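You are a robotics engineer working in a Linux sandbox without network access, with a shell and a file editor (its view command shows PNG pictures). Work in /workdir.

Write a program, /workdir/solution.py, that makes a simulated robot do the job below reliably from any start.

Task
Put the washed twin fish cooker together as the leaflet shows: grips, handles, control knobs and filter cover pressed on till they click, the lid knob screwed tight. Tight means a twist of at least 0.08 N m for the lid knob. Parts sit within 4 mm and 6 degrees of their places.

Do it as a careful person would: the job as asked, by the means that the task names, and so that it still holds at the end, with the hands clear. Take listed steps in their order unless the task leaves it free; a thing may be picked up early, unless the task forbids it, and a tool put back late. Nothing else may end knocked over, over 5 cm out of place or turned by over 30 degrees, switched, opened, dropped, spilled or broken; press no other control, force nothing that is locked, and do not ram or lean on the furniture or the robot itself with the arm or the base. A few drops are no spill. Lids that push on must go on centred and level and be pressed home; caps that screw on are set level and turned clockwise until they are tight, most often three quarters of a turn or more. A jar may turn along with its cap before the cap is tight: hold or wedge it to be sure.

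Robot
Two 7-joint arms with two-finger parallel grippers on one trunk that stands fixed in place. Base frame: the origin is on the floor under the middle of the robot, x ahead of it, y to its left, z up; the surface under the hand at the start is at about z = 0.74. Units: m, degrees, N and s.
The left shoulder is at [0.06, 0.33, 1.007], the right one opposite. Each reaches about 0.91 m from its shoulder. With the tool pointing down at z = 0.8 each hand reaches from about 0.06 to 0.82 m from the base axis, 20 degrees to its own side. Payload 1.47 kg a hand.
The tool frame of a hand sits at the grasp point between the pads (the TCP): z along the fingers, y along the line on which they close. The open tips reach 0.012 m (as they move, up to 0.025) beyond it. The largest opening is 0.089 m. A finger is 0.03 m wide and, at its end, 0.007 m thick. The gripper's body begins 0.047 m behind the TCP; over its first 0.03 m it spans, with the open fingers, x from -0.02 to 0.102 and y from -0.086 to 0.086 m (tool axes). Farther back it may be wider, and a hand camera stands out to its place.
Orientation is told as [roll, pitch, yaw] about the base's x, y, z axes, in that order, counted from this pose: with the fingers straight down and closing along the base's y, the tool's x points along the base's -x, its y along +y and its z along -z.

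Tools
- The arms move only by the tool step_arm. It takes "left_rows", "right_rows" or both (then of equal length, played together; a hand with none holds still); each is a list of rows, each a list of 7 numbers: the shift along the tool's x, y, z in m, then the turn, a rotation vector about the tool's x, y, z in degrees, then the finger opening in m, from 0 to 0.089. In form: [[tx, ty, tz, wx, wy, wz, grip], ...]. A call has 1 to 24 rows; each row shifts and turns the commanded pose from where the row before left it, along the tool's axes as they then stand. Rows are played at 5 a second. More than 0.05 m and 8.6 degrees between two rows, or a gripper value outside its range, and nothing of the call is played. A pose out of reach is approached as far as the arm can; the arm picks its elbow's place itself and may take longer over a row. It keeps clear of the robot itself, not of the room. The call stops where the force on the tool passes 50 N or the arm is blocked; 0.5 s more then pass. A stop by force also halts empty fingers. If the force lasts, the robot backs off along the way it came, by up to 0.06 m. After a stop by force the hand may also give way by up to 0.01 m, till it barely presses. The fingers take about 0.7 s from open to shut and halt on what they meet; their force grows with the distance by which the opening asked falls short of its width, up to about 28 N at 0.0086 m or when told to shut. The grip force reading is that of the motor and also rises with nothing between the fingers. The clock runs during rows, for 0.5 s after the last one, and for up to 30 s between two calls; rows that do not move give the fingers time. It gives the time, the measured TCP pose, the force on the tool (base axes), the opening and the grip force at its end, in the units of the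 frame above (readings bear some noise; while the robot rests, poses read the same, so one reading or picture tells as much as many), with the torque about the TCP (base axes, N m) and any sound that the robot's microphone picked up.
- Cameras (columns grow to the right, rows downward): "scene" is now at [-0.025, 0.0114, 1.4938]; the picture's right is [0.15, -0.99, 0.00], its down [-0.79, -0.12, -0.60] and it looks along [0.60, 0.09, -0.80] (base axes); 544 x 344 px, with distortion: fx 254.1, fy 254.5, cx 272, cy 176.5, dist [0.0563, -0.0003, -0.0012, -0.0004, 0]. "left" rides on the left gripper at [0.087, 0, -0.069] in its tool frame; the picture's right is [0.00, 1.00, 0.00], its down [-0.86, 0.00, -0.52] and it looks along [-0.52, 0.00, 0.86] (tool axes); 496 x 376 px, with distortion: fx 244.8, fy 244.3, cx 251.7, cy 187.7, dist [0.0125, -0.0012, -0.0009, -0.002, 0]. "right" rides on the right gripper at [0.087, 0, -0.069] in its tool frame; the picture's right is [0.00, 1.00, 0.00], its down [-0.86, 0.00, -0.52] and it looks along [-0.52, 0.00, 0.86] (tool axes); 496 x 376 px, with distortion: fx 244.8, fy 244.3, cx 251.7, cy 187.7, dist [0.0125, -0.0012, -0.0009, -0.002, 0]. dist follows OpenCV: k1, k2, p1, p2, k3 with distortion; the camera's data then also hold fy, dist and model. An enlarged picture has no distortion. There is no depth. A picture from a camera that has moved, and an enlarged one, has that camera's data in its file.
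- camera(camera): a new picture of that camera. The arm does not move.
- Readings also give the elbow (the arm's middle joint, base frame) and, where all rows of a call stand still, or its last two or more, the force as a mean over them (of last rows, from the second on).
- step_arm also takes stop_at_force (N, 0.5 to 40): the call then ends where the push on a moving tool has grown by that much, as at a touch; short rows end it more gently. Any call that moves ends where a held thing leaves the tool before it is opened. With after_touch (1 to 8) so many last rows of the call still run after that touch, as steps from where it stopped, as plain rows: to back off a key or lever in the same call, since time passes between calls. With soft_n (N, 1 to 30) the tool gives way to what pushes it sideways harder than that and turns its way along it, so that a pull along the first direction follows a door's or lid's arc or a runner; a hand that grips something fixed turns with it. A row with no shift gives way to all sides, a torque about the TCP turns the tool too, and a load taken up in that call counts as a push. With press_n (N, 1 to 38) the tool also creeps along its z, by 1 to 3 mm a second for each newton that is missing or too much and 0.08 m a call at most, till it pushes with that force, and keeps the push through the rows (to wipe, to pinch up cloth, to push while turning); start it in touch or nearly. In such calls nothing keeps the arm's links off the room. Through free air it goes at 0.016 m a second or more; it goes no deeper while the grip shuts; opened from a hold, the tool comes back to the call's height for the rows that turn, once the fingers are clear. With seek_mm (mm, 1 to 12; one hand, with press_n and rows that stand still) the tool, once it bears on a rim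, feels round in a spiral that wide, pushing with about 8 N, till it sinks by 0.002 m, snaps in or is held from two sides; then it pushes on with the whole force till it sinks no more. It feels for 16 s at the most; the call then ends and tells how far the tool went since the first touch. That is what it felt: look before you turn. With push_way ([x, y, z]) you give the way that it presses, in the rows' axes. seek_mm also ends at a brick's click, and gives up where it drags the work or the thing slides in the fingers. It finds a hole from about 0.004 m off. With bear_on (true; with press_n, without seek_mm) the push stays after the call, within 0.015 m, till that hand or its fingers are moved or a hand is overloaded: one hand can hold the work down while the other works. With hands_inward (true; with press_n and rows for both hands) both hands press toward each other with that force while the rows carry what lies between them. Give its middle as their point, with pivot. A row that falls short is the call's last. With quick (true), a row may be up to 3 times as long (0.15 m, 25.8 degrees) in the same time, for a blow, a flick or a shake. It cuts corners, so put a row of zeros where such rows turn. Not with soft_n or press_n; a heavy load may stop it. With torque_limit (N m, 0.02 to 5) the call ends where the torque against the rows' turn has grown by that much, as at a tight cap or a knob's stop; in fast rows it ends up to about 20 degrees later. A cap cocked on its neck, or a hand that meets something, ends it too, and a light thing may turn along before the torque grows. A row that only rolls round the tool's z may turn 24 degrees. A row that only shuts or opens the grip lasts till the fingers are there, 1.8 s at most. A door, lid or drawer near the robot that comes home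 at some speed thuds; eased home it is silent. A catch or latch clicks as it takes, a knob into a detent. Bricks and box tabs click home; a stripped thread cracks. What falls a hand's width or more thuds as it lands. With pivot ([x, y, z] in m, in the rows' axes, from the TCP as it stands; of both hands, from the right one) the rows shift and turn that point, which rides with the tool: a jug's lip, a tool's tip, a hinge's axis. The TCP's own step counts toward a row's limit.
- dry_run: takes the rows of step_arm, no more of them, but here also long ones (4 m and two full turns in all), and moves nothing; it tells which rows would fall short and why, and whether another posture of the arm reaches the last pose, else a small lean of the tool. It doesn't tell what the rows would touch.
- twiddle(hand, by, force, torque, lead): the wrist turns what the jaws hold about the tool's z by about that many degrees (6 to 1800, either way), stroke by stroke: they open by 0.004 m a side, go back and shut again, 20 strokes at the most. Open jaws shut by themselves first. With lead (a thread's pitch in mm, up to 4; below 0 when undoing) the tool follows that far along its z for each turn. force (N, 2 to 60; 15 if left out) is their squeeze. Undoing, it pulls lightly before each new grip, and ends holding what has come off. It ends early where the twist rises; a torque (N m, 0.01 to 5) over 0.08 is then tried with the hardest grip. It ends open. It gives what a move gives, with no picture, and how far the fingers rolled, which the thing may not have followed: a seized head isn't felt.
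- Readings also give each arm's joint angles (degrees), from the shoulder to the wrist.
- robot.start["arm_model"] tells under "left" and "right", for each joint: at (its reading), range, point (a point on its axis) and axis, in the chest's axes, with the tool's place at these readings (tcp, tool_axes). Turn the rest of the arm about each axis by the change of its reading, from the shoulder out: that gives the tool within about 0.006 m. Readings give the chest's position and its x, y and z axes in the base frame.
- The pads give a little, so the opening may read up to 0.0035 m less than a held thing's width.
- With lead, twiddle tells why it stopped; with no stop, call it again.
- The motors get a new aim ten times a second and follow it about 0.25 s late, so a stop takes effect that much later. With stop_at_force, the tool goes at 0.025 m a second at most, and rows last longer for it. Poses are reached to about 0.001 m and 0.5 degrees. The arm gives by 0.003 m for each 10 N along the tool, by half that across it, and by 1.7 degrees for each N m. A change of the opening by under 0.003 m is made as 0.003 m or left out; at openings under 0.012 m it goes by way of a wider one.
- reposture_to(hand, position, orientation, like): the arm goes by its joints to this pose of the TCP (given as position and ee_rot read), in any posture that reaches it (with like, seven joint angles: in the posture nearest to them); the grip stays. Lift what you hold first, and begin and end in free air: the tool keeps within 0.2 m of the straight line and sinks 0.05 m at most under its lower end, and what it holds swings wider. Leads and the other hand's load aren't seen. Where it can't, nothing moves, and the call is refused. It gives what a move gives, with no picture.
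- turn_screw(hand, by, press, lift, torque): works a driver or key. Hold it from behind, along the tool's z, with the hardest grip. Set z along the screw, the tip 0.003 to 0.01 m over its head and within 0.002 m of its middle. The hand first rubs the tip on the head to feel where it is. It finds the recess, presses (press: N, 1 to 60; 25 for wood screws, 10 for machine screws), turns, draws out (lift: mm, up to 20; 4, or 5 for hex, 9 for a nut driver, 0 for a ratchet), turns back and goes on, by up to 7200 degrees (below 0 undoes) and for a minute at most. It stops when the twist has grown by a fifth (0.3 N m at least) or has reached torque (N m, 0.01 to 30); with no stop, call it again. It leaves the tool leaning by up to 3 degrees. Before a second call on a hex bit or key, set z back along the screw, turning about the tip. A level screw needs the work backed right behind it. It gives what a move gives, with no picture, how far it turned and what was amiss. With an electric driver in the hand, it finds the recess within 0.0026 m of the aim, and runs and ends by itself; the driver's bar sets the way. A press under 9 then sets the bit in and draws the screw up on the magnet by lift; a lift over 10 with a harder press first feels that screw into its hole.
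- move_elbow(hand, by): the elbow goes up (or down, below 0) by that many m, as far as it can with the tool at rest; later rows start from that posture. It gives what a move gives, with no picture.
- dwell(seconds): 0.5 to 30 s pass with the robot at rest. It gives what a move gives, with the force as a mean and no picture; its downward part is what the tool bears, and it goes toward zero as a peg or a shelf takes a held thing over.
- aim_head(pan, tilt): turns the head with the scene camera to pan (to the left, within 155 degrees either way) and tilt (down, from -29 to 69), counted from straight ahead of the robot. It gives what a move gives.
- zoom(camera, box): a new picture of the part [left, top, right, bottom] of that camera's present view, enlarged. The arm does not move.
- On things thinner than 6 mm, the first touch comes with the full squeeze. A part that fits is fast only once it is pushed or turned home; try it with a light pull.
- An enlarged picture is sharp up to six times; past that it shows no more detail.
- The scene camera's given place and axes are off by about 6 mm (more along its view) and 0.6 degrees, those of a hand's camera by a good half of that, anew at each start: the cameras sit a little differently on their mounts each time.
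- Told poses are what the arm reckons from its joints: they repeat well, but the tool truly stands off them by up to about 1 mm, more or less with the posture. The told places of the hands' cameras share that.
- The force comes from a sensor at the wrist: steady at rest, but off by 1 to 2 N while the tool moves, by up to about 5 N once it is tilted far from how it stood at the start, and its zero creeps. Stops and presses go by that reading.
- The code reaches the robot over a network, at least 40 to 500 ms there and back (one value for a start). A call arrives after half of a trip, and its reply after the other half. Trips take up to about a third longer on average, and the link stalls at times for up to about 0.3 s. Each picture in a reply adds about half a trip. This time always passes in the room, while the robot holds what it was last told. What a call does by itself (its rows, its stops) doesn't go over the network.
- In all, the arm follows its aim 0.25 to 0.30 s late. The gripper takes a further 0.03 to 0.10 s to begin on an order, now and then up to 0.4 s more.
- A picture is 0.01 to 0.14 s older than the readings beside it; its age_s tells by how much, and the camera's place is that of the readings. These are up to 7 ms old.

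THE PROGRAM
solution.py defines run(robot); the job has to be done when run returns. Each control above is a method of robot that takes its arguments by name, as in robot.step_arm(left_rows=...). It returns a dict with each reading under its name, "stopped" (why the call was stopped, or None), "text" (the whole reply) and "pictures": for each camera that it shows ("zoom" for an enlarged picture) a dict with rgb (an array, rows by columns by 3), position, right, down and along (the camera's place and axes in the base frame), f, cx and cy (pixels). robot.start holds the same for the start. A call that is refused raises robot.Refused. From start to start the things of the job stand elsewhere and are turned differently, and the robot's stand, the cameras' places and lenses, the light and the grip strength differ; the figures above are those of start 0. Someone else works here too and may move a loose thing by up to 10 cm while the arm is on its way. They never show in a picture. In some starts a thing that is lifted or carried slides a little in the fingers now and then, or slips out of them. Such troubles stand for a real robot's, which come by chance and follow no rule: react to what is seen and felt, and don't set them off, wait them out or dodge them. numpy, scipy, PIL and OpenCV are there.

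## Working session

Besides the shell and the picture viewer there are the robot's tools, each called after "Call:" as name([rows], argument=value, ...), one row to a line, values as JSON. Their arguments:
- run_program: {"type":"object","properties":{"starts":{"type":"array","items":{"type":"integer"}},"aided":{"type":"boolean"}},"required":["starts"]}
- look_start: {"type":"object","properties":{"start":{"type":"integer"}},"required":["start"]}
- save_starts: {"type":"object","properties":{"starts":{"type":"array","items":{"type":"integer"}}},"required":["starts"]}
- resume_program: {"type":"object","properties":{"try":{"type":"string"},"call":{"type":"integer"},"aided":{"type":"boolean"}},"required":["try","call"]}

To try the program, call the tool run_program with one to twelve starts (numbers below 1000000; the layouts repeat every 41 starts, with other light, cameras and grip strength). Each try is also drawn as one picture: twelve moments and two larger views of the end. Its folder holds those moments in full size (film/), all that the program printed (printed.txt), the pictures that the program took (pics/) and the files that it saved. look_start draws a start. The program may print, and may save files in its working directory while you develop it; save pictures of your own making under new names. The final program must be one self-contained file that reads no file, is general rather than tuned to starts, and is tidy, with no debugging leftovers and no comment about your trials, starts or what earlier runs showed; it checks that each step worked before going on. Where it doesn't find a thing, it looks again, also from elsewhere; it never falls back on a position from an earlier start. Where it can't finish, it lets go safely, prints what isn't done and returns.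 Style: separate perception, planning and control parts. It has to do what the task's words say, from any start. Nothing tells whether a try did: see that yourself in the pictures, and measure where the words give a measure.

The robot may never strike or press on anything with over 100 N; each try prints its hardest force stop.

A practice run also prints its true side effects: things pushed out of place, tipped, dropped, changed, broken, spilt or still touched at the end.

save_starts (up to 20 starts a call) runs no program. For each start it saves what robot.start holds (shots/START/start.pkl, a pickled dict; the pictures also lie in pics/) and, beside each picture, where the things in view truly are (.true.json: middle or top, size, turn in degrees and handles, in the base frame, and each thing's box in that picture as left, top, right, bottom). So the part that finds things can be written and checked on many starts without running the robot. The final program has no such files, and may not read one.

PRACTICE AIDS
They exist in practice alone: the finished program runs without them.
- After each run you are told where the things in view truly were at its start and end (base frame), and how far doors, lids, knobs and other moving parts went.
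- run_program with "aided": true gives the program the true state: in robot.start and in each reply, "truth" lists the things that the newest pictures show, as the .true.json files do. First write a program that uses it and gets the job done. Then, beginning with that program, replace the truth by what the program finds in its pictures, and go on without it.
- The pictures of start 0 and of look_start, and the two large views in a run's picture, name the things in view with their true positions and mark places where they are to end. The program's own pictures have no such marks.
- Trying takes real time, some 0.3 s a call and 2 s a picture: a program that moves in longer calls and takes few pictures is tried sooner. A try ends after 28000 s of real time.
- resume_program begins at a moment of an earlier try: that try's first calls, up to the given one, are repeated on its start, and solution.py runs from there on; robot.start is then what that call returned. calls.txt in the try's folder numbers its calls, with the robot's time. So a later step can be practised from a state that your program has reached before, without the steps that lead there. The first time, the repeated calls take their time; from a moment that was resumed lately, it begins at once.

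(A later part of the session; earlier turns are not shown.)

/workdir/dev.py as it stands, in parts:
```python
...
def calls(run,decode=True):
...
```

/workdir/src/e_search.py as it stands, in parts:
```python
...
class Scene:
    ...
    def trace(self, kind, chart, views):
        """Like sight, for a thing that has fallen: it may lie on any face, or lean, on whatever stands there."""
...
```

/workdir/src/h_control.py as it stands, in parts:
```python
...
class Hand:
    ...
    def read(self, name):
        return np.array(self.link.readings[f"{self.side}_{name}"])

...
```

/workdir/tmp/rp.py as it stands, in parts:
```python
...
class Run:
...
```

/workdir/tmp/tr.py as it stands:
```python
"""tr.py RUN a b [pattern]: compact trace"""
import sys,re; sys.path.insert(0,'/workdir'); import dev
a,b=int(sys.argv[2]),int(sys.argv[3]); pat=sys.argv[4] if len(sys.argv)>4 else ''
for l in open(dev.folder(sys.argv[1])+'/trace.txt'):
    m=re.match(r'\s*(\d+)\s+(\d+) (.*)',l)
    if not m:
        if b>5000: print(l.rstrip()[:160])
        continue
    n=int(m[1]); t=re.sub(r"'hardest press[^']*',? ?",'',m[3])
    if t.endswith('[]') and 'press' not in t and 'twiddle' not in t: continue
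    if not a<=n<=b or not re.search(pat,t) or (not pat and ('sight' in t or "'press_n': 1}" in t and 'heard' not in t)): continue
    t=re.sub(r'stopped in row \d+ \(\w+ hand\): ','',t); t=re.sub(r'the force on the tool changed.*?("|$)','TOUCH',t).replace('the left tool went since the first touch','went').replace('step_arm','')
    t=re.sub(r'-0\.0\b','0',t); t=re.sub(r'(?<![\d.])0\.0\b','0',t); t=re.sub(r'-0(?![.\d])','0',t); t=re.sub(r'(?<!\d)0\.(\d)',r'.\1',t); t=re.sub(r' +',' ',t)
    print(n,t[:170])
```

```bash
cd /workdir; ls runs | sed 's/_start.*//' | sort | uniq -c | tail -12 | tr '\n' ' '; cat > tmp/g6.py <<'EOF'
import re,glob
for d in sorted(glob.glob('/workdir/runs/03[2-9]_*')):
    try: L=open(d+'/trace.txt').read().split('\n')
    except: continue
    step=-1; out=[]
    for l in L:
        m=re.search(r'STEP (\d+)',l)
        if m: step=int(m[1])
        m=re.search(r'^\s*(\d+).*gauge basket \S+ \((\S+) (\S+) (\S+)\)',l)
        if m and step>=12 and abs(float(m[2]))+abs(float(m[3]))>2.5: out.append(f'{step}@{m[1]}:{m[2]},{m[3]}')
    if out: print(d[-12:],step,out[:8])
EOF
python tmp/g6.py; cat devhooks.py | head -150
```

```text
      1 025       1 026       2 027      10 028      10 029      12 030      12 031       1 032       6 033      12 037      12 038      12 039 037_start127 16 ['15@611:-0.6,-4.6', '15@611:-0.4,-6.8']
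037_start129 16 ['15@680:-1.5,1.3']
038_start137 16 ['15@713:-1.3,1.6']
038_start142 16 ['13@975:-5.6,0.4', '13@975:-7.0,-0.2']
039_start170 16 ['15@838:0.7,6.7', '15@838:0.1,5.1']
039_start178 16 ['13@1143:-7.1,0.6', '13@1143:-4.3,-0.3']
import sys,time,pickle,traceback; sys.path.insert(0,'/workdir')
import dev
KINDS={k.name:k for k in PARTS+[TABLE,WIDE_MAT,NARROW_MAT,LEAFLET,WALL,UNSEEN,STAND]}
TN={'housing':'fish cooker housing','pot':'enamel oil pot','heater':'heater unit','guard':'element guard','basket':'small fry basket','lid':'fish cooker lid','red knob':'red heat knob','white knob':'white timer knob','handle':'basket handle'}
class D: rec=None; crew=None; fitter=None; log=None; looks=None; truth=[]; t0=time.time()
def T(*a):
    D.log.write(f"{D.rec._n-1:4d} {D.crew.link.readings.get('clock',0) if D.crew else 0:5.0f} "+' '.join(str(x) for x in a)+'\n'); D.log.flush()
def mmv(v,d=1): return '('+' '.join(f'{x/MM:.{d}f}' for x in v)+')'
def ps(p): return f"{mmv(p[:3,3],0)}y{yaw_of(p):.0f}t{tilt_of(p):.0f}"
def dv(a,b,frame=None):
    d=difference(a,b); R=np.eye(3) if frame is None else frame[:3,:3].T
    return mmv(R@d[:3])+'['+' '.join(f'{x:.1f}' for x in np.degrees(R@d[3:]))+']'
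def terr(th):
    c=[t for t in D.truth if t['name']==TN.get(th.kind.name,th.kind.name)]
    if not c: return ''
    b=th.boxes; m=apply(th.pose,(b[:,0].min(0)+b[:,1].max(0))/2)
    t=min(c,key=lambda t:np.linalg.norm(m-t['centre']))
    return f"ERR{mmv(m-t['centre'],0)}y{wrapped(yaw_of(th.pose)-t['yaw'],max(th.kind.period,1)):.0f}t{tilt_of(th.pose):.0f}/{t['tilt']}"
def snap():
    c=D.crew; al=c.scene.parts+c.scene.fixtures
    return dict(things=[(t.kind.name,t.pose,al.index(t.base) if isinstance(t.base,Thing) else None,t.seat) for t in al],n=len(c.scene.parts),
        mounts=[h.camera.pose for h in (c.left,c.right)],told=D.told,open=[h.opening for h in (c.left,c.right)],mounted=[al.index(t) for t in D.fitter.mounted] if D.fitter else [],clicked=[al.index(t) for t in D.fitter.clicked_on] if D.fitter else [])
def keep(tag,views): pickle.dump((tag,D.rec._n-1,[(getattr(v,'n',0),getattr(v,'side','scene'),getattr(v,'width',0)) for v in views],snap()),D.looks); D.looks.flush()
def hook(cls,name):
    def deco(f):
        old=getattr(cls,name); setattr(cls,name,lambda self,*a,**k:f(old,self,*a,**k))
    return deco
@hook(Link,'picture')
def _(old,self,*a):
    p=old(self,*a); t=D.rec.last.get('truth') or []; D.truth=t.get('things',[]) if isinstance(t,dict) else t; return p
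@hook(Link,'call')
def _(old,self,tool,**k):
    if len(D.setbacks)>int(OPTS.get('cap',9)) or time.time()-D.t0>int(OPTS.get('secs',3000)): raise KeyError('dev cap')
    r=old(self,tool,**k)
    ex=[l[:150] for l in r['text'].split('\n') if not l.startswith(('left_','right_','chest','head','clock','stops so','left joints','right joints','hardest press'))]
    h=D.crew.right if 'right_rows' in k or k.get('hand')=='right' else D.crew.left
    o={a:b for a,b in k.items() if a in('press_n','seek_mm','by')}
    if ex or o: T('   >',tool,o or '',mmv(h.pose[:3,3]),'F',h.read('wrist_force').tolist(),'w',round(h.width/MM,1),ex)
    return r
@hook(Hand,'look')
def _(old,self,*a):
    v=old(self,*a); v.n=D.rec._n-1; v.side=self.side; v.width=self.width; return v
@hook(Scene,'measure')
def _(old,self,thing,views,*a):
    b=thing.pose; s=old(self,thing,views,*a); T('  measure',thing.kind.name,f'{s:.2f}',ps(thing.pose),dv(thing.pose,b),terr(thing)); keep('measure '+thing.kind.name,views); return s
@hook(Scene,'sight')
def _(old,self,kind,*a,**k):
    t=time.time(); r=old(self,kind,*a,**k); T('  sight',kind.name,f'{r[1]:.2f}',r[0] and ps(r[0].pose),f'{time.time()-t:.1f}s'); return r
@hook(Scene,'refind')
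def _(old,self,thing,views,radius,fallen=False):
    t=time.time()
    if fallen: keep(f'prehunt {radius} '+thing.kind.name,views)
    r=old(self,thing,views,radius,fallen)
    if fallen: T('  HUNT',radius,thing.kind.name,f'{r:.2f}',ps(thing.pose),terr(thing),f'{time.time()-t:.0f}s'); keep('hunt '+thing.kind.name,views)
    return r
@hook(Scene,'sits')
def _(old,self,t,*a):
    b=t.pose; r=old(self,t,*a); T('  sits',r,f'{D.share:.2f}',dv(t.pose,b)); return r
@hook(Router,'skimming')
def _(old,self,j,a,b):
    t=time.time(); r=old(self,j,a,b)
    if np.linalg.norm((a-b)[:2,3])>0.06: T('  skim',r and f"len {np.linalg.norm(np.diff(r[1].tools[:,:2,3],axis=0),axis=1).sum():.2f}/{np.linalg.norm((a-b)[:2,3]):.2f}",f'{time.time()-t:.1f}s')
    return r
_fb=fit_best
def fit_best(*a):
    D.share=_fb(*a); return D.share
@hook(Fitter,'shift')
def _(old,self,part,thing,*a):
    T(' SHIFT',part.kind.name,'by',thing.kind.name,dv(thing.pose,thing.due)); return old(self,part,thing,*a)
@hook(Scene,'survey_table')
def _(old,self,views):
    old(self,views); T(' table',f'{D.share:.2f}',ps(self.all(TABLE)[0].pose))
@hook(Scene,'gauge')
def _(old,self,t,views,*a):
    b=t.pose; s=old(self,t,views,*a); par=t.base if isinstance(t.base,Thing) else self.all(HOUSING)[0]
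    T('  near' if a else '  gauge',f"{t.kind.name} {D.share:.2f} {dv(t.pose,b)}{terr(t)}",*(['due',dv(t.pose,t.due,par.pose)] if t.seat is not None else [])); keep('gauge '+t.kind.name,views); return s
@hook(Scene,'gauge_load')
def _(old,self,hand,views):
    t=hand.load; b=t.pose; r=old(self,hand,views); T('  load',f'{r:.2f}',dv(t.pose,b,hand.pose),terr(t)); keep('load '+t.kind.name,views); return r
@hook(Planner,'transfer')
def _(old,self,thing,*a):
    t=time.time(); p=('nudge' in OPTS and thing.kind not in BULKY and getattr(D,'rng',None) and D.rng.random()<float(OPTS['nudge']) and self.nudging(thing)) or old(self,thing,*a)
    if isinstance(p,Nudge): T(' plan NUDGE',p.hand.side,ps(p.start),ps(p.end),f'{time.time()-t:.1f}s'); return p
    u=thing.pose@p.grasp.hold
    T(' plan',p.hand.side,'FINAL' if p.final else 'pass' if p.taken_by else 'stage','hold',ps(p.grasp.hold),'tilt',round(180-tilt_of(u)),f'open {p.opening/MM:.0f}/{p.grasp.width/MM:.0f}','to',ps(p.place),f'{time.time()-t:.1f}s'); return p
@hook(Fitter,'lower')
def _(old,self,hand,thing,step,base,*a):
    r=old(self,hand,thing,step,base,*a); T('  landed',r,dv(thing.pose,base.pose@thing.seat,base.pose)); return r
@hook(Hand,'hold')
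def _(old,self,thing):
    old(self,thing)
    if thing: T('  gripped',f'{self.width/MM:.1f}',self.read('finger_force'),self.read('wrist_force').tolist())
@hook(Lookout,'calibrate')
def _(old,self,views):
    old(self,views)
    for h,t in zip(self.crew.planner.hands,D.told): T(' mount',h.side,dv(h.camera.pose,t))
@hook(Fitter,'mount')
def _(old,self,step):
    k=len(self.mounted); D.fitter=self
    if k>=int(OPTS.get('upto',99)): raise KeyError('dev stop')
    T('STEP',k,step.part.name,f'real {time.time()-D.t0:.0f}s'); pickle.dump(snap(),open(f'state_{k}.pkl','wb')); old(self,step)
def _init(self,*a):
    Exception.__init__(self,*a); T('SETBACK',str(a[0])[:200]); D.setbacks.append(f'{len(D.fitter.mounted) if D.fitter else -1}:{str(a[0])[:50]}')
Setback.__init__=_init
@hook(Crew,'__init__')
def _(old,self,robot):
    if 'resume' in OPTS:
        now=robot.start; robot.start=dev.calls(OPTS.get('origin',OPTS['resume']))[0][2]
    old(self,robot); D.crew=self; D.told=[h.camera.pose for h in (self.left,self.right)]
    if 'resume' in OPTS:
        s=pickle.load(open(dev.folder(OPTS['resume'])+f"/state_{OPTS['step']}.pkl",'rb')); D.state=s
        self.link.readings=now if 'left_position' in now else robot.dwell(seconds=0.5)
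        al=[Thing(KINDS[n],p) for n,p,b,st in s['things']]
        for t,(n,p,b,st) in zip(al,s['things']): t.seat=st; t.attach(None if b is None else al[b])
        self.scene.parts,self.scene.fixtures=al[:s['n']],al[s['n']:]; D.mounted=[al[i] for i in s['mounted']]; D.clicked=[al[i] for i in s['clicked']]
        for h,m,o in zip((self.left,self.right),s['mounts'],s['open']): h.camera.pose=m; h.opening=o
if 'resume' in OPTS:
    Lookout.survey=lambda self:None
    @hook(Fitter,'__init__')
    def _(old,self,*a): old(self,*a); self.mounted=D.mounted; self.clicked_on=D.clicked
    @hook(Fitter,'mount')
    def _(old,self,step):
        if [s is step for s in STEPS].index(True)>=int(OPTS['step']): old(self,step)
def exp_flip(robot):
    crew=Crew(robot); lookout=Lookout(crew); F=Fitter(crew,lookout); D.fitter=F; lookout.survey(); S=crew.scene; P=crew.planner
    pickle.dump(snap(),open('state_0.pkl','wb'))
    n=int(os.getcwd().split('start')[-1]) if 'start' in os.getcwd() else int(abs(robot.start['left_position'][0])*1e4)
    groups=[(RED_KNOB,GRIP,COVER),(WHITE_KNOB,HANDLE,CUP),(COVER,HANDLE,GRIP)]
    def seat_of(step): return (S.all(HOUSING)[0].pose if step.base is HOUSING else seat_of([s for s in STEPS if s.part is step.base][0]))@pose(np.array(step.seat)*MM)
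    def flip(t): t.pose=t.pose@about(t.hull.mean(1)[0],turn((0,1,0),180))
    for kind in groups[n%3]:
        t=min(S.all(kind),key=lambda t:np.linalg.norm(t.middle-crew.left.arm.shoulder)); step=[s for s in STEPS if s.part is kind][0]; seat=seat_of(step)
        T('STEP',0,kind.name)
        try:
            lookout.look_round(t,.03); 
            if t.pose[2,2]<0: flip(t)
            for really_up in (True,False):
                flip(t)
                def check(hand,thing):
                    if really_up: flip(thing)
                    V=[hand.look(),hand.look(thing.corners)]; S.refind(thing,V,.12) if really_up else S.measure(thing,V)
                    if really_up: flip(thing)
                lookout.check_on=check
                for _ in range(4):
                    plan=P.transfer(t,step,seat,True)
                    if not F.take(plan,t): continue
                    passed=plan.taken_by
                    if passed: plan=F.pass_on(plan,t,step,seat)
                    F.put_down(plan,t)
                    if passed: break
```

```bash
cd /workdir; sed -n 150,200p devhooks.py; cat build.py; cat src/h_control.py; sed -n 1115,1122p runs/039_start178/calls.txt | cut -c1-200
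```

```text
                    if passed: break
                T('FLIPPED',kind.name,really_up); b=t.pose; lookout.look_round(t,.03)
                if t.pose[2,2]<0: flip(t)
        except Setback:
            F.recover()
    for h in P.hands: crew.park(h)
import os
_run=globals()['exp_'+OPTS['exp']] if 'exp' in OPTS else run
def run(robot):
    D.rec=dev.Recorder(robot); D.log=open('trace.txt','w'); D.looks=open('looks.pkl','wb'); D.setbacks=[]; D.t0=time.time(); D.crew=D.fitter=None
    try: _run(D.rec)
    except Exception: T(traceback.format_exc()); print(traceback.format_exc()[-100:])
    T('END',f'real {time.time()-D.t0:.0f}s'); print(f'real {time.time()-D.t0:.0f}s',D.setbacks[:8])
    pickle.dump(snap(),open('state_end.pkl','wb'))
@hook(Scene,'tell_twins')
def _(old,self,t,views):
    b=t.pose; old(self,t,views)
    if t.kind.mark: T('  twins',len(views),ps(b),'->',ps(t.pose),terr(t)); keep('twins '+t.kind.name,views)
if 'stress' in OPTS:
    D.count=None; D.rng=None
    @hook(Hand,'hold')
    def _(old,self,thing):
        old(self,thing); D.count=None
        if D.rng is None: D.rng=np.random.default_rng(int(abs(self.link.robot.start['left_position'][0])*1e4)+int(OPTS.get('seed',0)))
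        if thing and thing.kind is not HEATER and D.rng.random()<float(OPTS.get('late',OPTS['stress']) if len(D.fitter.mounted)>9 else OPTS['stress']): D.count=int(D.rng.integers(6,34))
    @hook(Hand,'play')
    def _(old,self,steps,**o):
        if D.count is None or not self.load or o or len(steps)<4: return old(self,steps,**o)
        if D.count>len(steps)-2: D.count-=len(steps)-2; return old(self,steps,**o)
        k=D.count; D.count=None; w=min(self.width+0.012,WIDEST)
        rows=[[*map(float,s),float(self.opening if i<k else w)] for i,s in enumerate(steps[:k+2])]
        T('STRESS',self.load.kind.name,ps(self.load.pose))
        self.link.call('step_arm',**{f'{self.side}_rows':rows}); old(self,[np.zeros(6)])
        raise Setback('stress: the held thing left the tool')
@hook(Fitter,'point')
def _(old,self,hand,knob,seat):
    b=hand.pose; old(self,hand,knob,seat); T('  point',dv(hand.pose,b),dv(knob.pose,seat),terr(knob))
@hook(Scene,'confirm')
def _(old,self,thing,views):
    b=thing.pose; s=old(self,thing,views); T('  confirm',thing.kind.name,f'{s:.2f}',ps(thing.pose),dv(thing.pose,b),terr(thing)); keep('confirm '+thing.kind.name,views); return s
"""python3 build.py [dev [key=value ...] | final]"""
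import sys, dev
src=dev.source()
if len(sys.argv)>1 and sys.argv[1]=='dev':
    opts=dict(a.split('=') for a in sys.argv[2:])
    src+=f"\n\nOPTS={opts!r}\n"+open('/workdir/devhooks.py').read()
open('/workdir/solution.py','w').write(src)
compile(src,'solution.py','exec'); print(len(src.split('\n')),'lines')


# ======================================================================================
# Control: moving, feeling and looking with the hands
# ======================================================================================


@dataclass(frozen=True)
class Pace:
    """The longest shift and turn of one row."""
    shift: float
    turn: float


BRISK, STEADY, GENTLE, CREEP = Pace(0.04, 8.0), Pace(0.025, 6.0), Pace(0.01, 2.5), Pace(0.0025, 1.5)


class Link:
    """The robot, its newest readings and the clicks that it has heard."""

    def __init__(self, robot):
        self.robot, self.readings = robot, robot.start
        self.clicked = False

    def call(self, tool, **arguments):
        """Makes a call. A part has clicked from when it snaps on till when it pops off."""
        self.readings = getattr(self.robot, tool)(**arguments)
        for sound in re.findall(r"\b(snap|click|pop)", self.readings["text"].partition("heard:")[2].partition("\n")[0]):
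            self.clicked = sound != "pop"
        return self.readings

    def picture(self, camera, box=None):
        if box is None:
            return self.robot.camera(camera=camera)["pictures"][camera]
        return self.robot.zoom(camera=camera, box=box)["pictures"]["zoom"]


def roll_pitch_yaw(rotation):
    yaw = heading(rotation[:, 0])
    pitch = heading((np.hypot(*rotation[:2, 0]), -rotation[2, 0]))
    rest = turn((0, 1, 0), -pitch) @ turn(UP, -yaw) @ rotation
    return [float(heading(rest[1:, 1])), float(pitch), float(yaw)]


class Hand:
    """One arm with its gripper and camera. Its home is out of the other arm's way."""

    def __init__(self, link, side, swivels, home, lean):
        self.link, self.side = link, side
        self.arm = Arm(link.readings, side, swivels)
        self.home = self.arm.facing_out(self.arm.shoulder + home, lean)
        self.camera = Camera(link.readings["pictures"][side], self.pose)
        self.opening, self.load, self.gripped = WIDEST, None, None

    def read(self, name):
        return np.array(self.link.readings[f"{self.side}_{name}"])

    @property
    def pose(self):
        return pose(self.read("position"), Rotation.from_euler("xyz", self.read("ee_rot"), degrees=True).as_matrix()) @ DOWN

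    @property
    def joints(self):
        return self.read("joint angles")

    @property
    def width(self):
        return float(np.clip(self.read("gripper_width"), 0, WIDEST))

    @property
    def bodies(self):
        return self.arm.bodies(self.joints, self.width)

    @property
    def clamps(self):
        """Whether something keeps the fingers from closing as far as they are told."""
        return self.width > self.opening + 2 * MM

    def inward(self, point):
        """The level direction from a point to the shoulder."""
        return unit((self.arm.shoulder - point) * (1, 1, 0))

    def play(self, steps, **options):
        """Plays steps along the tool's axes. Tells whether a touch that was asked for has ended them."""
        rows = [[*map(float, step), float(self.opening)] for step in steps]
        stopped = self.link.call("step_arm", **{f"{self.side}_rows": rows}, **options)["stopped"]
        if stopped and not (options and "force" in stopped or "seek_mm" in options):
            raise Setback(f"the {self.side} hand was {stopped}")
        return bool(stopped)

    def follow(self, path, pace, **options):
        """Moves through the poses, easing in and out. Tells whether it ended at a touch."""
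        path = [self.pose, *path]
        steps = np.array([difference(b, a) for a, b in itertools.pairwise(path)])
        lengths = np.maximum(np.linalg.norm(steps[:, :3], axis=1) / pace.shift,
                             np.degrees(np.linalg.norm(steps[:, 3:], axis=1)) / pace.turn)
        marks = np.r_[0, np.cumsum(lengths + 1e-9)]
        for begin, end in itertools.pairwise(np.linspace(0, marks[-1], int(marks[-1] / 20) + 2)):
            count = int(np.ceil(end - begin))
            shares = np.r_[0.3, 0.7, np.ones(count - 2), 0.7, 0.3] if count > 2 else np.ones(count)
            places = np.interp(begin + (end - begin) * np.cumsum(shares) / shares.sum(), marks, np.arange(len(marks)))
            legs = np.minimum(places.astype(int), len(steps) - 1)
            poses = [self.pose] + [nudged(path[leg], steps[leg] * (place - leg)) for leg, place in zip(legs, places)]
            moves = [difference(inverse(a) @ b, np.eye(4)) for a, b in itertools.pairwise(poses)]
            if self.play([np.r_[move[:3], np.degrees(move[3:])] for move in moves] + [np.zeros(6)], **options):
                return True
        return False

    def move(self, goal, pace=GENTLE, **options):
        """Goes straight to the pose and corrects what the readings show to be left. Tells whether it touched."""
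        for _ in range(3):
            if alike(self.pose, goal, 0.9 * MM, 0.6):
                break
            if self.follow([goal], pace, **options):
                return True
        return False

    def swing(self, goal, posture):
        """Goes by the joints, in parts short enough for the tool to stay near the straight line."""
        halfway = (self.joints + posture) / 2
        middle, ends = self.arm.tools(halfway)[0], np.array([self.pose[:3, 3], goal[:3, 3]])
        divisible = np.abs(posture - self.joints).max() > 20
        if not divisible or (np.linalg.norm(middle[:3, 3] - ends.mean(0)) < 0.15 and middle[2, 3] > ends[:, 2].min() - 0.03):
            try:
                stopped = self.link.call("reposture_to", hand=self.side, position=goal[:3, 3].tolist(),
                                         orientation=roll_pitch_yaw((goal @ DOWN)[:3, :3]), like=posture.tolist())["stopped"]
            except self.link.robot.Refused as refusal:
                if not divisible:
                    raise Setback(f"the {self.side} arm can't swing there: {refusal}") from refusal
            else:
                if stopped:
                    raise Setback(f"the {self.side} hand was {stopped}")
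                return
        self.swing(middle, halfway)
        self.swing(goal, posture)

    def travel(self, legs):
        for leg in legs:
            if leg.swing:
                self.swing(leg.tools[-1], leg.joints[-1])
            elif not all(alike(self.pose, tool, MM, 1) for tool in leg.tools):
                self.follow(leg.tools, STEADY if self.load else BRISK)

    def grip(self, opening):
        self.opening = min(opening, WIDEST)
        if abs(self.width - self.opening) > 1.5 * MM:
            self.play([np.zeros(6)])

    def hold(self, thing):
        """Notes what the hand holds from now on and how it has gripped that, or that it holds nothing."""
        if self.load and self.load.base is self:
            self.load.attach(None)
        self.load = thing
        if thing:
            thing.attach(self)
            self.gripped = thing.offset

    def back_off(self, distance):
        self.move(self.pose @ pose((0, 0, -distance)), STEADY)

    def press(self, force, lean=0.3, **options):
        """Pushes down with the force and eases off again. A lean toward the shoulder makes up for the arm's give."""
        way = unit(lean * self.inward(self.pose[:3, 3]) - UP) @ self.pose[:3, :3]
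        self.play([np.zeros(6)] * 6, press_n=force, push_way=way.tolist(), **options)
        self.play([np.zeros(6)] * 6, press_n=1, push_way=way.tolist())

    def twiddle(self, angle, torque, lead):
        """Turns what the jaws hold. Tells by how much, and whether it has become tight."""
        text = self.link.call("twiddle", hand=self.side, by=angle, force=15, torque=torque, lead=lead)["text"]
        self.opening = self.width
        rolled = re.search(r"fingers rolled: (-?[\d.]+)", text)
        return float(rolled[1]) if rolled else 0.0, "rose to the torque" in text

    def look(self, points=None):
        """A new view, enlarged to the points if any are given."""
        picture = self.link.picture(self.side, None if points is None else self.camera.box_around(points, self.pose))
        return View(picture, self.camera, self.pose, [(gripper_boxes(self.width)[:9] + np.array([[-2], [2]]) * MM, self.pose)])
1115 2010.7 s step_arm
1116 2010.8 s camera
1117 2013.3 s step_arm
1118 2014.5 s step_arm
1119 2016.3 s step_arm
1120 2016.3 s camera
1121 2017.4 s step_arm
1122 2019.2 s step_arm
```

```bash
cd /workdir; head -3 runs/039_start178/calls.txt; cp solution.py old/solution_039.py; cat > tmp/expbase.py <<'EOF'
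import sys,pickle; sys.path.insert(0,'/workdir')
import numpy as np, dev
def rel(r):
    T=r.get('truth') or []; T=T.get('things',[]) if isinstance(T,dict) else T
    p=[t for t in T if t['name']=='enamel oil pot']
    if not p: return 'no truth'
    a=np.radians(-p[0]['yaw']); R=np.array([[np.cos(a),-np.sin(a),0],[np.sin(a),np.cos(a),0],[0,0,1]])
    return ' '.join(t['name'].split()[-1][:3]+'%.0f,%.0f,%.0f'%tuple(R@(np.array(t['centre'])-p[0]['centre'])*1e3)+(f"t{t['tilt']}" if t['tilt'] else '') for t in T if t['name'] in('element guard','small fry basket','fish cooker lid','heater unit'))
def log(tag,r): print(tag,r.get('clock'),r.get('left_position',[0,0,0])[2],r.get('left_wrist_force'),'S' if r.get('stopped') else '',rel(r),flush=True)
EOF
cp tmp/expbase.py solution.py; cat >> solution.py <<'EOF'
def run(robot):
    C=dev.calls('039_start178',False)
    log('start',robot.start)
    for n in (1118,1119):
        log(n,robot.step_arm(**C[n][1]))
EOF
```

```text
1 4.0 s reposture_to
2 7.4 s reposture_to
3 7.4 s camera
```

Call:
resume_program(try="039_start178", call=1116, aided=true)

```text
start 178: the program ran to its end; ended at 2007 s after 2 calls; force stops 0; side effects: twin grease is still touched; picture: runs/040_start178/film.png
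truly, at the start (base frame, m): fish cooker housing middle [0.594, 0.26, 0.802], turned -88.0 degrees; enamel oil pot middle [0.61, 0.841, 0.798], turned -103.0 degrees; heater unit middle [0.538, 0.55, 0.817], turned -90.0 degrees; element guard middle [0.53, -0.356, 0.778], turned -132.0 degrees; small fry basket middle [0.333, -0.052, 0.795], turned -1.0 degrees; small fry basket middle [0.331, -0.272, 0.795], turned -1.0 degrees; drip cup middle [0.361, 0.712, 0.768], turned 35.0 degrees; fish cooker lid middle [0.53, -0.061, 0.763], turned -1.0 degrees; grease filter middle [0.746, -0.132, 0.752], turned 2.0 degrees; charcoal filter middle [0.749, -0.202, 0.752], turned 2.0 degrees; red heat knob middle [0.281, 0.89, 0.753], turned -72.0 degrees; white timer knob middle [0.32, 0.781, 0.756], turned 78.0 degrees; basket handle middle [0.715, -0.016, 0.757], turned 2.0 degrees; side grip middle [0.315, 0.458, 0.76], turned 82.0 degrees; basket handle middle [0.769, -0.014, 0.757], turned 2.0 degrees; side grip middle [0.394, 0.488, 0.76], turned 2.0 degrees
truly, at the end (base frame, m): fish cooker housing middle [0.593, 0.26, 0.802], turned -88.0 degrees; enamel oil pot middle [0.567, 0.264, 0.818], turned -88.0 degrees; heater unit middle [0.612, 0.265, 0.841], turned -88.0 degrees; small fry basket middle [0.536, 0.317, 0.836], turned -88.0 degrees; small fry basket middle [0.539, 0.21, 0.836], turned -88.0 degrees; drip cup middle [0.641, 0.126, 0.824], turned 92.0 degrees; fish cooker lid middle [0.566, 0.265, 0.876], turned -88.0 degrees; grease filter middle [0.589, 0.271, 0.907], turned -88.0 degrees; charcoal filter middle [0.749, -0.202, 0.752], turned 2.0 degrees; red heat knob middle [0.697, 0.306, 0.909], turned -89.0 degrees; white timer knob middle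 [0.7, 0.23, 0.909], turned -88.0 degrees; basket handle middle [0.536, 0.319, 0.883], turned 4.0 degrees; side grip middle [0.541, 0.403, 0.842], turned 92.0 degrees; basket handle middle [0.362, 0.371, 0.749], turned 88.0 degrees; side grip middle [0.551, 0.124, 0.842], turned -88.0 degrees; filter cover middle [0.761, -0.277, 0.754], turned 17.0 degrees
start 2003.5 0.9273 [0.8, -0.3, 1.2]  uni1,45,23 gua-0,-7,-2 bas-54,-29,18 bas53,-30,18 lid-1,-1,58
1118 2005.9 0.9178 [0.6, -0.8, 2.1] S uni1,45,23 gua-0,-7,-2 bas-54,-29,18 bas53,-30,18 lid-1,-1,58
1119 2007.0 0.9294 [0.7, -0.5, 1.1]  uni1,45,23 gua-0,-7,-2 bas-54,-29,18 bas53,-30,18 lid-1,-1,58
```

```bash
cd /workdir; cat > tmp/g7.py <<'EOF'
from rp import *
for a in sys.argv[1:]:
    r,a,b=a.split(':'); R=Run(r); print(r)
    for n in range(int(a),int(b)):
        k,kw,rep=R.C[n]
        if k in('camera','zoom'): continue
        print(' ',n,k,{x:y for x,y in kw.items() if 'rows' not in x and x!='push_way'},len(kw.get('left_rows',[])),rep['clock'],rep['left_position'],rep['left_wrist_force'],rep['left_gripper_width'],(rep.get('stopped') or '')[:25])
EOF
python tmp/g7.py 037_start127:596:604; grep -n "gauge basket" runs/037_start127/trace.txt | tail -12 | cut -c1-150; python tmp/tr.py 037_start127 560 612 | cut -c1-150 | head -30
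```

```text
037_start127
  597 step_arm {'stop_at_force': 4} 17 1047.6 [0.4911, 0.1851, 0.913] [0.1, -0.4, 1.5] 0.0336 stopped in row 11 (left h
  598 step_arm {'press_n': 4} 6 1049.4 [0.4904, 0.1855, 0.913] [-0.4, -0.6, 3.4] 0.0336 
  599 step_arm {'press_n': 1} 6 1051.2 [0.4902, 0.1856, 0.913] [-0.2, -0.5, 0.5] 0.0336 
  600 twiddle {'hand': 'left', 'by': 720, 'force': 15, 'torque': 0.13, 'lead': 1.0} 0 1100.2 [0.491, 0.187, 0.9128] [-0.3, -0.8, 0.7] 0.0493 
  601 twiddle {'hand': 'left', 'by': 720, 'force': 15, 'torque': 0.13, 'lead': 1.0} 0 1158.0 [0.4887, 0.1877, 0.9102] [-0.1, -0.6, 0.6] 0.05 the twist at the wrist ro
  602 step_arm {} 1 1159.0 [0.4887, 0.1877, 0.9102] [-0.2, -0.6, 0.6] 0.042 
  603 step_arm {} 3 1160.2 [0.4875, 0.1879, 0.9554] [-0.2, -0.4, 0.7] 0.042 
357: 560   974   gauge basket 0.73 (-0.1 -0.1 0.0)[0.0 0.0 0.0] due (-0.2 -0.3 -0.0)[-0.0 -0.0 0.8]
358: 560   974   gauge basket 0.72 (-0.0 -0.1 0.0)[0.0 0.0 -0.0] due (0.4 0.3 -0.0)[-0.0 -0.0 -0.1]
390: 611  1166   gauge basket 0.69 (-0.6 -4.6 -0.0)[0.0 -0.0 0.1] due (0.3 -4.9 -0.0)[0.0 -0.0 0.9]
391: 611  1166   gauge basket 0.70 (-0.4 -6.8 -0.0)[0.0 -0.0 0.5] due (1.6 -6.4 -0.0)[0.0 -0.0 0.4]
398: 629  1193   gauge basket 0.73 (-0.1 -0.3 0.0)[0.0 0.0 0.1] due (0.3 -5.2 -0.0)[0.0 -0.0 1.0]
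399: 629  1193   gauge basket 0.75 (-0.4 -0.5 -0.8)[-0.0 0.3 0.3] due (0.7 -0.9 -0.0)[0.0 -0.0 0.2]
406: 646  1220   gauge basket 0.78 (-0.1 0.2 -0.5)[-0.1 0.1 0.1] due (0.6 0.1 0.0)[-0.0 -0.0 0.0]
407: 646  1220   gauge basket 0.73 (0.2 0.3 0.0)[-0.0 -0.0 -0.1] due (0.9 -0.5 -0.0)[-0.0 -0.0 0.1]
414: 662  1247   gauge basket 0.77 (0.0 -0.1 -0.0)[-0.0 -0.0 0.0] due (0.7 0.0 -0.0)[-0.0 -0.0 0.1]
415: 662  1247   gauge basket 0.74 (-0.1 -0.1 0.0)[-0.0 -0.0 0.0] due (0.8 -0.7 0.0)[-0.0 -0.0 0.1]
441: 713  1332   gauge basket 0.76 (-0.3 -0.1 -0.0)[0.0 -0.0 -0.0] due (0.4 -0.1 -0.0)[0.0 -0.0 0.1]
442: 713  1332   gauge basket 0.72 (-0.3 -0.1 -0.0)[0.0 -0.0 0.0] due (0.6 -0.8 -0.0)[0.0 -0.0 0.1]
560  gauge housing .60 (.2 -.3 0)[0 0 0]
560  gauge pot .72 (0 0 0)[0 0 -.1] due (.3 1.0 0)[0 0 .8]
560  gauge guard .36 (3.9 -.8 0)[0 0 .2] due (4.5 -.9 0)[0 0 .2]
560  gauge basket .73 (-.1 -.1 0)[0 0 0] due (-.2 -.3 0)[0 0 .8]
560  gauge basket .72 (0 -.1 0)[0 0 0] due (.4 .3 0)[0 0 -.1]
560  gauge lid .75 (0 -.1 0)[0 0 .1] due (.1 1.3 0)[0 0 .8]
560  gauge charcoal filter .63 (-.3 -.1 0)[0 0 -.1] due (-.5 1.1 0)[0 0 .7]
560  sits True .61 (-.5 .1 0)[0 0 0]
560 STEP 15 lid knob real 1503s
560  plan right stage hold (0 0 38)y30t180 tilt 0 open 56/34 to (475 -75 748)y0t0 2.9s
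568  measure lid knob .73 (706 -372 748)y-1t0 (1.0 .8 .2)[0 0 0] 
568  measure lid knob .73 (706 -372 748)y-2t0 (-.6 -.6 -1.3)[-.6 -.4 0] 
571  gripped 33.6 28.1 [.3, .7, 1.0]
571  skim len .43/.38 .4s
575  load .73 (0 0 0)[0 0 0] 
577  > (474.9 -74.9 786.2) F [-.3, .5, 1.6] w 33.6 ["TOUCH]
579  plan left FINAL hold (0 0 38)y-120t180 tilt 0 open 56/34 to (492 185 872)y-13t0 1.8s
587  measure lid knob .81 (475 -75 748)y1t0 (-1.1 .2 .3)[0 0 1.0] 
587  measure lid knob .81 (475 -75 748)y1t0 (.2 .5 -1.2)[-.5 .5 -.3] 
590  gripped 33.6 27.9 [-.2, -.5, .9]
590  skim len .27/.26 .7s
593  load .69 (0 0 0)[0 0 0] 
593  near lid .65 (-.6 .4 0)[0 0 0] due (-.5 1.6 0)[0 0 .8]
596  load .66 (0 0 0)[0 0 0] 
596  near lid .62 (-.5 .6 0)[0 0 0] due (-.5 1.7 0)[0 0 .8]
597  > (491.1 185.1 913.0) F [.1, -.4, 1.5] w 33.6 ["TOUCH]
597  landed True (-.4 .3 3.4)[.2 0 .1]
598  > {'press_n': 4} (490.4 185.5 913.0) F [-.4, -.6, 3.4] w 33.6 []
600  > twiddle {'by': 720} (491.0 187.0 912.8) F [-.3, -.8, .7] w 49.3 ['fingers rolled: 720.0', 'strokes: 5']
601  > twiddle {'by': 720} (488.7 187.7 910.2) F [-.1, -.6, .6] w 50.0 ['fingers rolled: 675.0', 'strokes: 6', 'stopped: the twist at the wrist rose t
```

```bash
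cd /workdir; cp tmp/expbase.py solution.py; cat >> solution.py <<'EOF'
def run(robot):
    rng=np.random.default_rng(1); prev=np.zeros(2); last=None
    def g(r):
        T=r.get('truth') or []; T=T.get('things',[]) if isinstance(T,dict) else T
        return np.array([t['centre'] for t in T if t['name']=='element guard'][0])
    z0=robot.start.get('left_position',[0,0,0.9273])[2]
    for i in range(70):
        d=rng.uniform(-0.002,0.002,2)
        r=robot.step_arm(left_rows=[[*(d-prev),0,0,0,0,0.0]]+[[0,0,0.0025,0,0,0,0.0]]*12,stop_at_force=4); prev=d
        if last is None or np.linalg.norm(g(r)-last)>0.0015 or i%23==0: log(i,r); last=g(r)
        r=robot.step_arm(left_rows=[[0,0,-(0.924-r['left_position'][2]),0,0,0,0.0]])
    log('end',r)
EOF
```

```text
(no output)
```

Call:
resume_program(try="039_start178", call=1116, aided=true)

```text
start 178: the program crashed; ended at 2005 s after 1 calls; force stops 0; side effects: twin grease is still touched; picture: runs/041_start178/film.png
truly, at the start (base frame, m): fish cooker housing middle [0.594, 0.26, 0.802], turned -88.0 degrees; enamel oil pot middle [0.61, 0.841, 0.798], turned -103.0 degrees; heater unit middle [0.538, 0.55, 0.817], turned -90.0 degrees; element guard middle [0.53, -0.356, 0.778], turned -132.0 degrees; small fry basket middle [0.333, -0.052, 0.795], turned -1.0 degrees; small fry basket middle [0.331, -0.272, 0.795], turned -1.0 degrees; drip cup middle [0.361, 0.712, 0.768], turned 35.0 degrees; fish cooker lid middle [0.53, -0.061, 0.763], turned -1.0 degrees; grease filter middle [0.746, -0.132, 0.752], turned 2.0 degrees; charcoal filter middle [0.749, -0.202, 0.752], turned 2.0 degrees; red heat knob middle [0.281, 0.89, 0.753], turned -72.0 degrees; white timer knob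 middle [0.32, 0.781, 0.756], turned 78.0 degrees; basket handle middle [0.715, -0.016, 0.757], turned 2.0 degrees; side grip middle [0.315, 0.458, 0.76], turned 82.0 degrees; basket handle middle [0.769, -0.014, 0.757], turned 2.0 degrees; side grip middle [0.394, 0.488, 0.76], turned 2.0 degrees
truly, at the end (base frame, m): fish cooker housing middle [0.593, 0.26, 0.802], turned -88.0 degrees; enamel oil pot middle [0.567, 0.264, 0.818], turned -88.0 degrees; heater unit middle [0.612, 0.265, 0.841], turned -88.0 degrees; small fry basket middle [0.536, 0.317, 0.836], turned -88.0 degrees; small fry basket middle [0.539, 0.21, 0.836], turned -88.0 degrees; drip cup middle [0.641, 0.126, 0.824], turned 92.0 degrees; fish cooker lid middle [0.566, 0.265, 0.876], turned -88.0 degrees; grease filter middle [0.587, 0.27, 0.895], turned -88.0 degrees; charcoal filter middle [0.749, -0.202, 0.752], turned 2.0 degrees; red heat knob middle [0.697, 0.306, 0.909], turned -89.0 degrees; white timer knob middle [0.7, 0.23, 0.909], turned -88.0 degrees; basket handle middle [0.536, 0.319, 0.883], turned 4.0 degrees; side grip middle [0.541, 0.403, 0.842], turned 92.0 degrees; basket handle middle [0.362, 0.371, 0.749], turned 88.0 degrees; side grip middle [0.551, 0.124, 0.842], turned -88.0 degrees; filter cover middle [0.761, -0.277, 0.754], turned 17.0 degrees
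0 2005.4 0.9179 [0.8, -0.8, 1.8] S uni1,45,23 bas-54,-29,18 bas53,-30,18 lid-1,-1,58
Traceback (most recent call last):
  File "solution.py", line 19, in run
    if last is None or np.linalg.norm(g(r)-last)>0.0015 or i%23==0: log(i,r); last=g(r)
                                                                                   ~^^^
  File "solution.py", line 14, in g
    return np.array([t['centre'] for t in T if t['name']=='element guard'][0])
                    ~~~~~~~~~~~~~~~~~~~~~~~~~~~~~~~~~~~~~~~~~~~~~~~~~~~~~~^^^
IndexError: list index out of range
```

```bash
cd /workdir; cp tmp/expbase.py solution.py; cat >> solution.py <<'EOF'
def run(robot):
    rng=np.random.default_rng(1); prev=np.zeros(2); last={}
    def moved(r):
        T=r.get('truth') or []; T=T.get('things',[]) if isinstance(T,dict) else T; out=False
        for name in('element guard','small fry basket'):
            c=[t['centre'] for t in T if t['name']==name]
            if len(c)==(1 if name[0]=='e' else 2):
                c=np.mean(c,0)
                if name not in last or np.linalg.norm(c-last[name])>0.0015: last[name]=c; out=True
        return out
    for i in range(70):
        d=rng.uniform(-0.002,0.002,2)
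        r=robot.step_arm(left_rows=[[*(d-prev),0,0,0,0,0.0]]+[[0,0,0.0025,0,0,0,0.0]]*12,stop_at_force=4); prev=d
        if moved(r) or i%23==0: log(i,r)
        r=robot.step_arm(left_rows=[[0,0,-(0.924-r['left_position'][2]),0,0,0,0.0]])
        if moved(r): log(f'{i}up',r)
    log('end',r)
EOF
```

```text
(no output)
```

Call:
resume_program(try="039_start178", call=1116, aided=true)

```text
start 178: the program ran to its end; ended at 2167 s after 140 calls; force stops 0; side effects: twin grease is still touched; picture: runs/042_start178/film.png
truly, at the start (base frame, m): fish cooker housing middle [0.594, 0.26, 0.802], turned -88.0 degrees; enamel oil pot middle [0.61, 0.841, 0.798], turned -103.0 degrees; heater unit middle [0.538, 0.55, 0.817], turned -90.0 degrees; element guard middle [0.53, -0.356, 0.778], turned -132.0 degrees; small fry basket middle [0.333, -0.052, 0.795], turned -1.0 degrees; small fry basket middle [0.331, -0.272, 0.795], turned -1.0 degrees; drip cup middle [0.361, 0.712, 0.768], turned 35.0 degrees; fish cooker lid middle [0.53, -0.061, 0.763], turned -1.0 degrees; grease filter middle [0.746, -0.132, 0.752], turned 2.0 degrees; charcoal filter middle [0.749, -0.202, 0.752], turned 2.0 degrees; red heat knob middle [0.281, 0.89, 0.753], turned -72.0 degrees; white timer knob middle [0.32, 0.781, 0.756], turned 78.0 degrees; basket handle middle [0.715, -0.016, 0.757], turned 2.0 degrees; side grip middle [0.315, 0.458, 0.76], turned 82.0 degrees; basket handle middle [0.769, -0.014, 0.757], turned 2.0 degrees; side grip middle [0.394, 0.488, 0.76], turned 2.0 degrees
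truly, at the end (base frame, m): fish cooker housing middle [0.593, 0.26, 0.802], turned -88.0 degrees; enamel oil pot middle [0.567, 0.264, 0.818], turned -88.0 degrees; heater unit middle [0.612, 0.265, 0.841], turned -88.0 degrees; small fry basket middle [0.536, 0.317, 0.836], turned -88.0 degrees; small fry basket middle [0.539, 0.21, 0.836], turned -88.0 degrees; drip cup middle [0.641, 0.126, 0.824], turned 92.0 degrees; fish cooker lid middle [0.566, 0.265, 0.876], turned -88.0 degrees; grease filter middle [0.589, 0.27, 0.902], turned -88.0 degrees; charcoal filter middle [0.749, -0.202, 0.752], turned 2.0 degrees; red heat knob middle [0.697, 0.306, 0.909], turned -89.0 degrees; white timer knob middle [0.7, 0.23, 0.909], turned -88.0 degrees; basket handle middle [0.536, 0.319, 0.883], turned 4.0 degrees; side grip middle [0.541, 0.403, 0.842], turned 92.0 degrees; basket handle middle [0.362, 0.371, 0.749], turned 88.0 degrees; side grip middle [0.551, 0.124, 0.842], turned -88.0 degrees; filter cover middle [0.761, -0.277, 0.754], turned 17.0 degrees
0 2005.4 0.9179 [0.8, -0.8, 1.8] S uni1,45,23 bas-54,-29,18 bas53,-30,18 lid-1,-1,58
23 2059.3 0.9208 [0.8, -0.6, 1.9] S uni1,45,23 bas-54,-29,18 bas53,-30,18 lid-1,-1,58
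46 2112.1 0.9208 [1.0, -0.3, 2.0] S uni1,45,23 bas-54,-29,18 bas53,-30,18 lid-1,-1,58
69 2166.6 0.9167 [1.1, -0.7, 1.8] S uni1,45,23 bas-54,-29,18 bas53,-30,18 lid-1,-1,58
end 2167.4 0.9242 [1.0, -0.2, 0.9]  uni1,45,23 bas-54,-29,18 bas53,-30,18 lid-1,-1,58
```

```bash
cd /workdir; cp tmp/expbase.py solution.py; cat >> solution.py <<'EOF'
def run(robot):
    last={}
    def moved(r):
        T=r.get('truth') or []; T=T.get('things',[]) if isinstance(T,dict) else T; out=False
        for name in('element guard','small fry basket'):
            c=[t['centre'] for t in T if t['name']==name]
            if len(c)==(1 if name[0]=='e' else 2):
                c=np.mean(c,0)
                if name not in last or np.linalg.norm(c-last[name])>0.0015: last[name]=c; out=True
        return out
    def yaws(r):
        T=r.get('truth') or []; T=T.get('things',[]) if isinstance(T,dict) else T
        return [(t['name'][-3:],t['yaw']) for t in T if t['name'] in('element guard','fish cooker lid','enamel oil pot')]
    # tool x = -base x ; shift the hand 5 mm along base -y onto the frame's middle
    r=robot.step_arm(left_rows=[[0.0,0,0,0,0,0,0.0]]); print(r['left_position'],r['left_ee_rot'])
    from scipy.spatial.transform import Rotation
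    R=Rotation.from_euler('xyz',r['left_ee_rot'],degrees=True).as_matrix()@np.diag([-1,1,-1.])
    d=R.T@np.array([-0.0005,-0.005,0])
    r=robot.step_arm(left_rows=[[*d,0,0,0,0.0]]+[[0,0,0.0025,0,0,0,0.0]]*12,stop_at_force=4); log('down',r)
    r=robot.step_arm(left_rows=[[0,0,0,0,0,0,0.066]])
    r=robot.step_arm(left_rows=[[0,0,0.003,0,0,0,0.066]]*4,stop_at_force=4); log('down',r)
    r=robot.step_arm(left_rows=[[0,0,0,0,0,0,0.0]]); log('shut',r); print(r['left_gripper_width']); moved(r)
    for i in range(44):
        a=(0.2,0.1,0.25,0.15)[i%4]
        r=robot.step_arm(left_rows=[[0,0,0,0,0,a,0.0]]*6+[[0,0,0,0,0,-a,0.0]]*12+[[0,0,0,0,0,a,0.0]]*6)
        if moved(r) or i%11==0: log(i,r); print(yaws(r))
    log('end',r)
EOF
```

```text
(no output)
```

Call:
resume_program(try="039_start178", call=1116, aided=true)

```text
start 178: the program ran to its end; ended at 2249 s after 49 calls; force stops 0; side effects: twin lid is still touched; picture: runs/043_start178/film.png
truly, at the start (base frame, m): fish cooker housing middle [0.594, 0.26, 0.802], turned -88.0 degrees; enamel oil pot middle [0.61, 0.841, 0.798], turned -103.0 degrees; heater unit middle [0.538, 0.55, 0.817], turned -90.0 degrees; element guard middle [0.53, -0.356, 0.778], turned -132.0 degrees; small fry basket middle [0.333, -0.052, 0.795], turned -1.0 degrees; small fry basket middle [0.331, -0.272, 0.795], turned -1.0 degrees; drip cup middle [0.361, 0.712, 0.768], turned 35.0 degrees; fish cooker lid middle [0.53, -0.061, 0.763], turned -1.0 degrees; grease filter middle [0.746, -0.132, 0.752], turned 2.0 degrees; charcoal filter middle [0.749, -0.202, 0.752], turned 2.0 degrees; red heat knob middle [0.281, 0.89, 0.753], turned -72.0 degrees; white timer knob middle [0.32,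 0.781, 0.756], turned 78.0 degrees; basket handle middle [0.715, -0.016, 0.757], turned 2.0 degrees; side grip middle [0.315, 0.458, 0.76], turned 82.0 degrees; basket handle middle [0.769, -0.014, 0.757], turned 2.0 degrees; side grip middle [0.394, 0.488, 0.76], turned 2.0 degrees
truly, at the end (base frame, m): fish cooker housing middle [0.593, 0.26, 0.802], turned -88.0 degrees; enamel oil pot middle [0.566, 0.265, 0.818], turned -88.0 degrees; heater unit middle [0.612, 0.265, 0.841], turned -88.0 degrees; small fry basket middle [0.535, 0.317, 0.836], turned -88.0 degrees; small fry basket middle [0.538, 0.21, 0.836], turned -88.0 degrees; drip cup middle [0.641, 0.126, 0.824], turned 92.0 degrees; fish cooker lid middle [0.566, 0.265, 0.876], turned -88.0 degrees; grease filter middle [0.589, 0.266, 0.876], turned -88.0 degrees; charcoal filter middle [0.749, -0.202, 0.752], turned 2.0 degrees; red heat knob middle [0.697, 0.306, 0.909], turned -89.0 degrees; white timer knob middle [0.7, 0.23, 0.909], turned -88.0 degrees; basket handle middle [0.534, 0.316, 0.883], turned 13.0 degrees; side grip middle [0.541, 0.403, 0.842], turned 92.0 degrees; basket handle middle [0.362, 0.371, 0.749], turned 88.0 degrees; side grip middle [0.551, 0.124, 0.842], turned -88.0 degrees; filter cover middle [0.761, -0.277, 0.754], turned 17.0 degrees
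[0.589, 0.2648, 0.9273] [-0.4, -0.7, 91.7]
down 2006.7 0.9153 [1.2, -0.3, 1.8] S uni1,45,23 bas-54,-29,18 bas53,-30,18 lid-1,-1,58
down 2009.3 0.9038 [0.8, -0.3, 0.9]  uni1,45,23 bas-54,-29,18 bas53,-30,18 lid-1,-1,58
shut 2010.8 0.9036 [-1.1, -0.2, 7.6]  uni1,45,23 bas-54,-29,18 bas53,-30,18 lid-1,-1,58
0.0499
0 2016.2 0.903 [0.9, -0.7, 1.0]  uni1,45,23 bas-54,-29,18 bas53,-30,18 lid-1,-1,58
[('pot', -88.0), ('lid', -88.0)]
11 2076.3 0.9029 [0.7, -0.6, 1.1]  uni1,46,23 bas-54,-29,18 bas53,-30,18 lid-2,1,58
[('pot', -88.0), ('lid', -88.0)]
22 2135.8 0.903 [1.3, -0.6, 1.0]  uni2,46,23 bas-53,-29,18 bas54,-30,18 lid0,1,58
[('pot', -88.0), ('lid', -88.0)]
33 2195.0 0.9031 [1.8, -0.5, 1.0]  uni2,46,23 bas-53,-29,18 bas54,-30,18 lid0,0,58
[('pot', -88.0), ('lid', -88.0)]
end 2248.8 0.9033 [0.9, -0.3, 0.9]  uni2,46,23 bas-53,-29,18 bas54,-30,18 lid0,0,58
```

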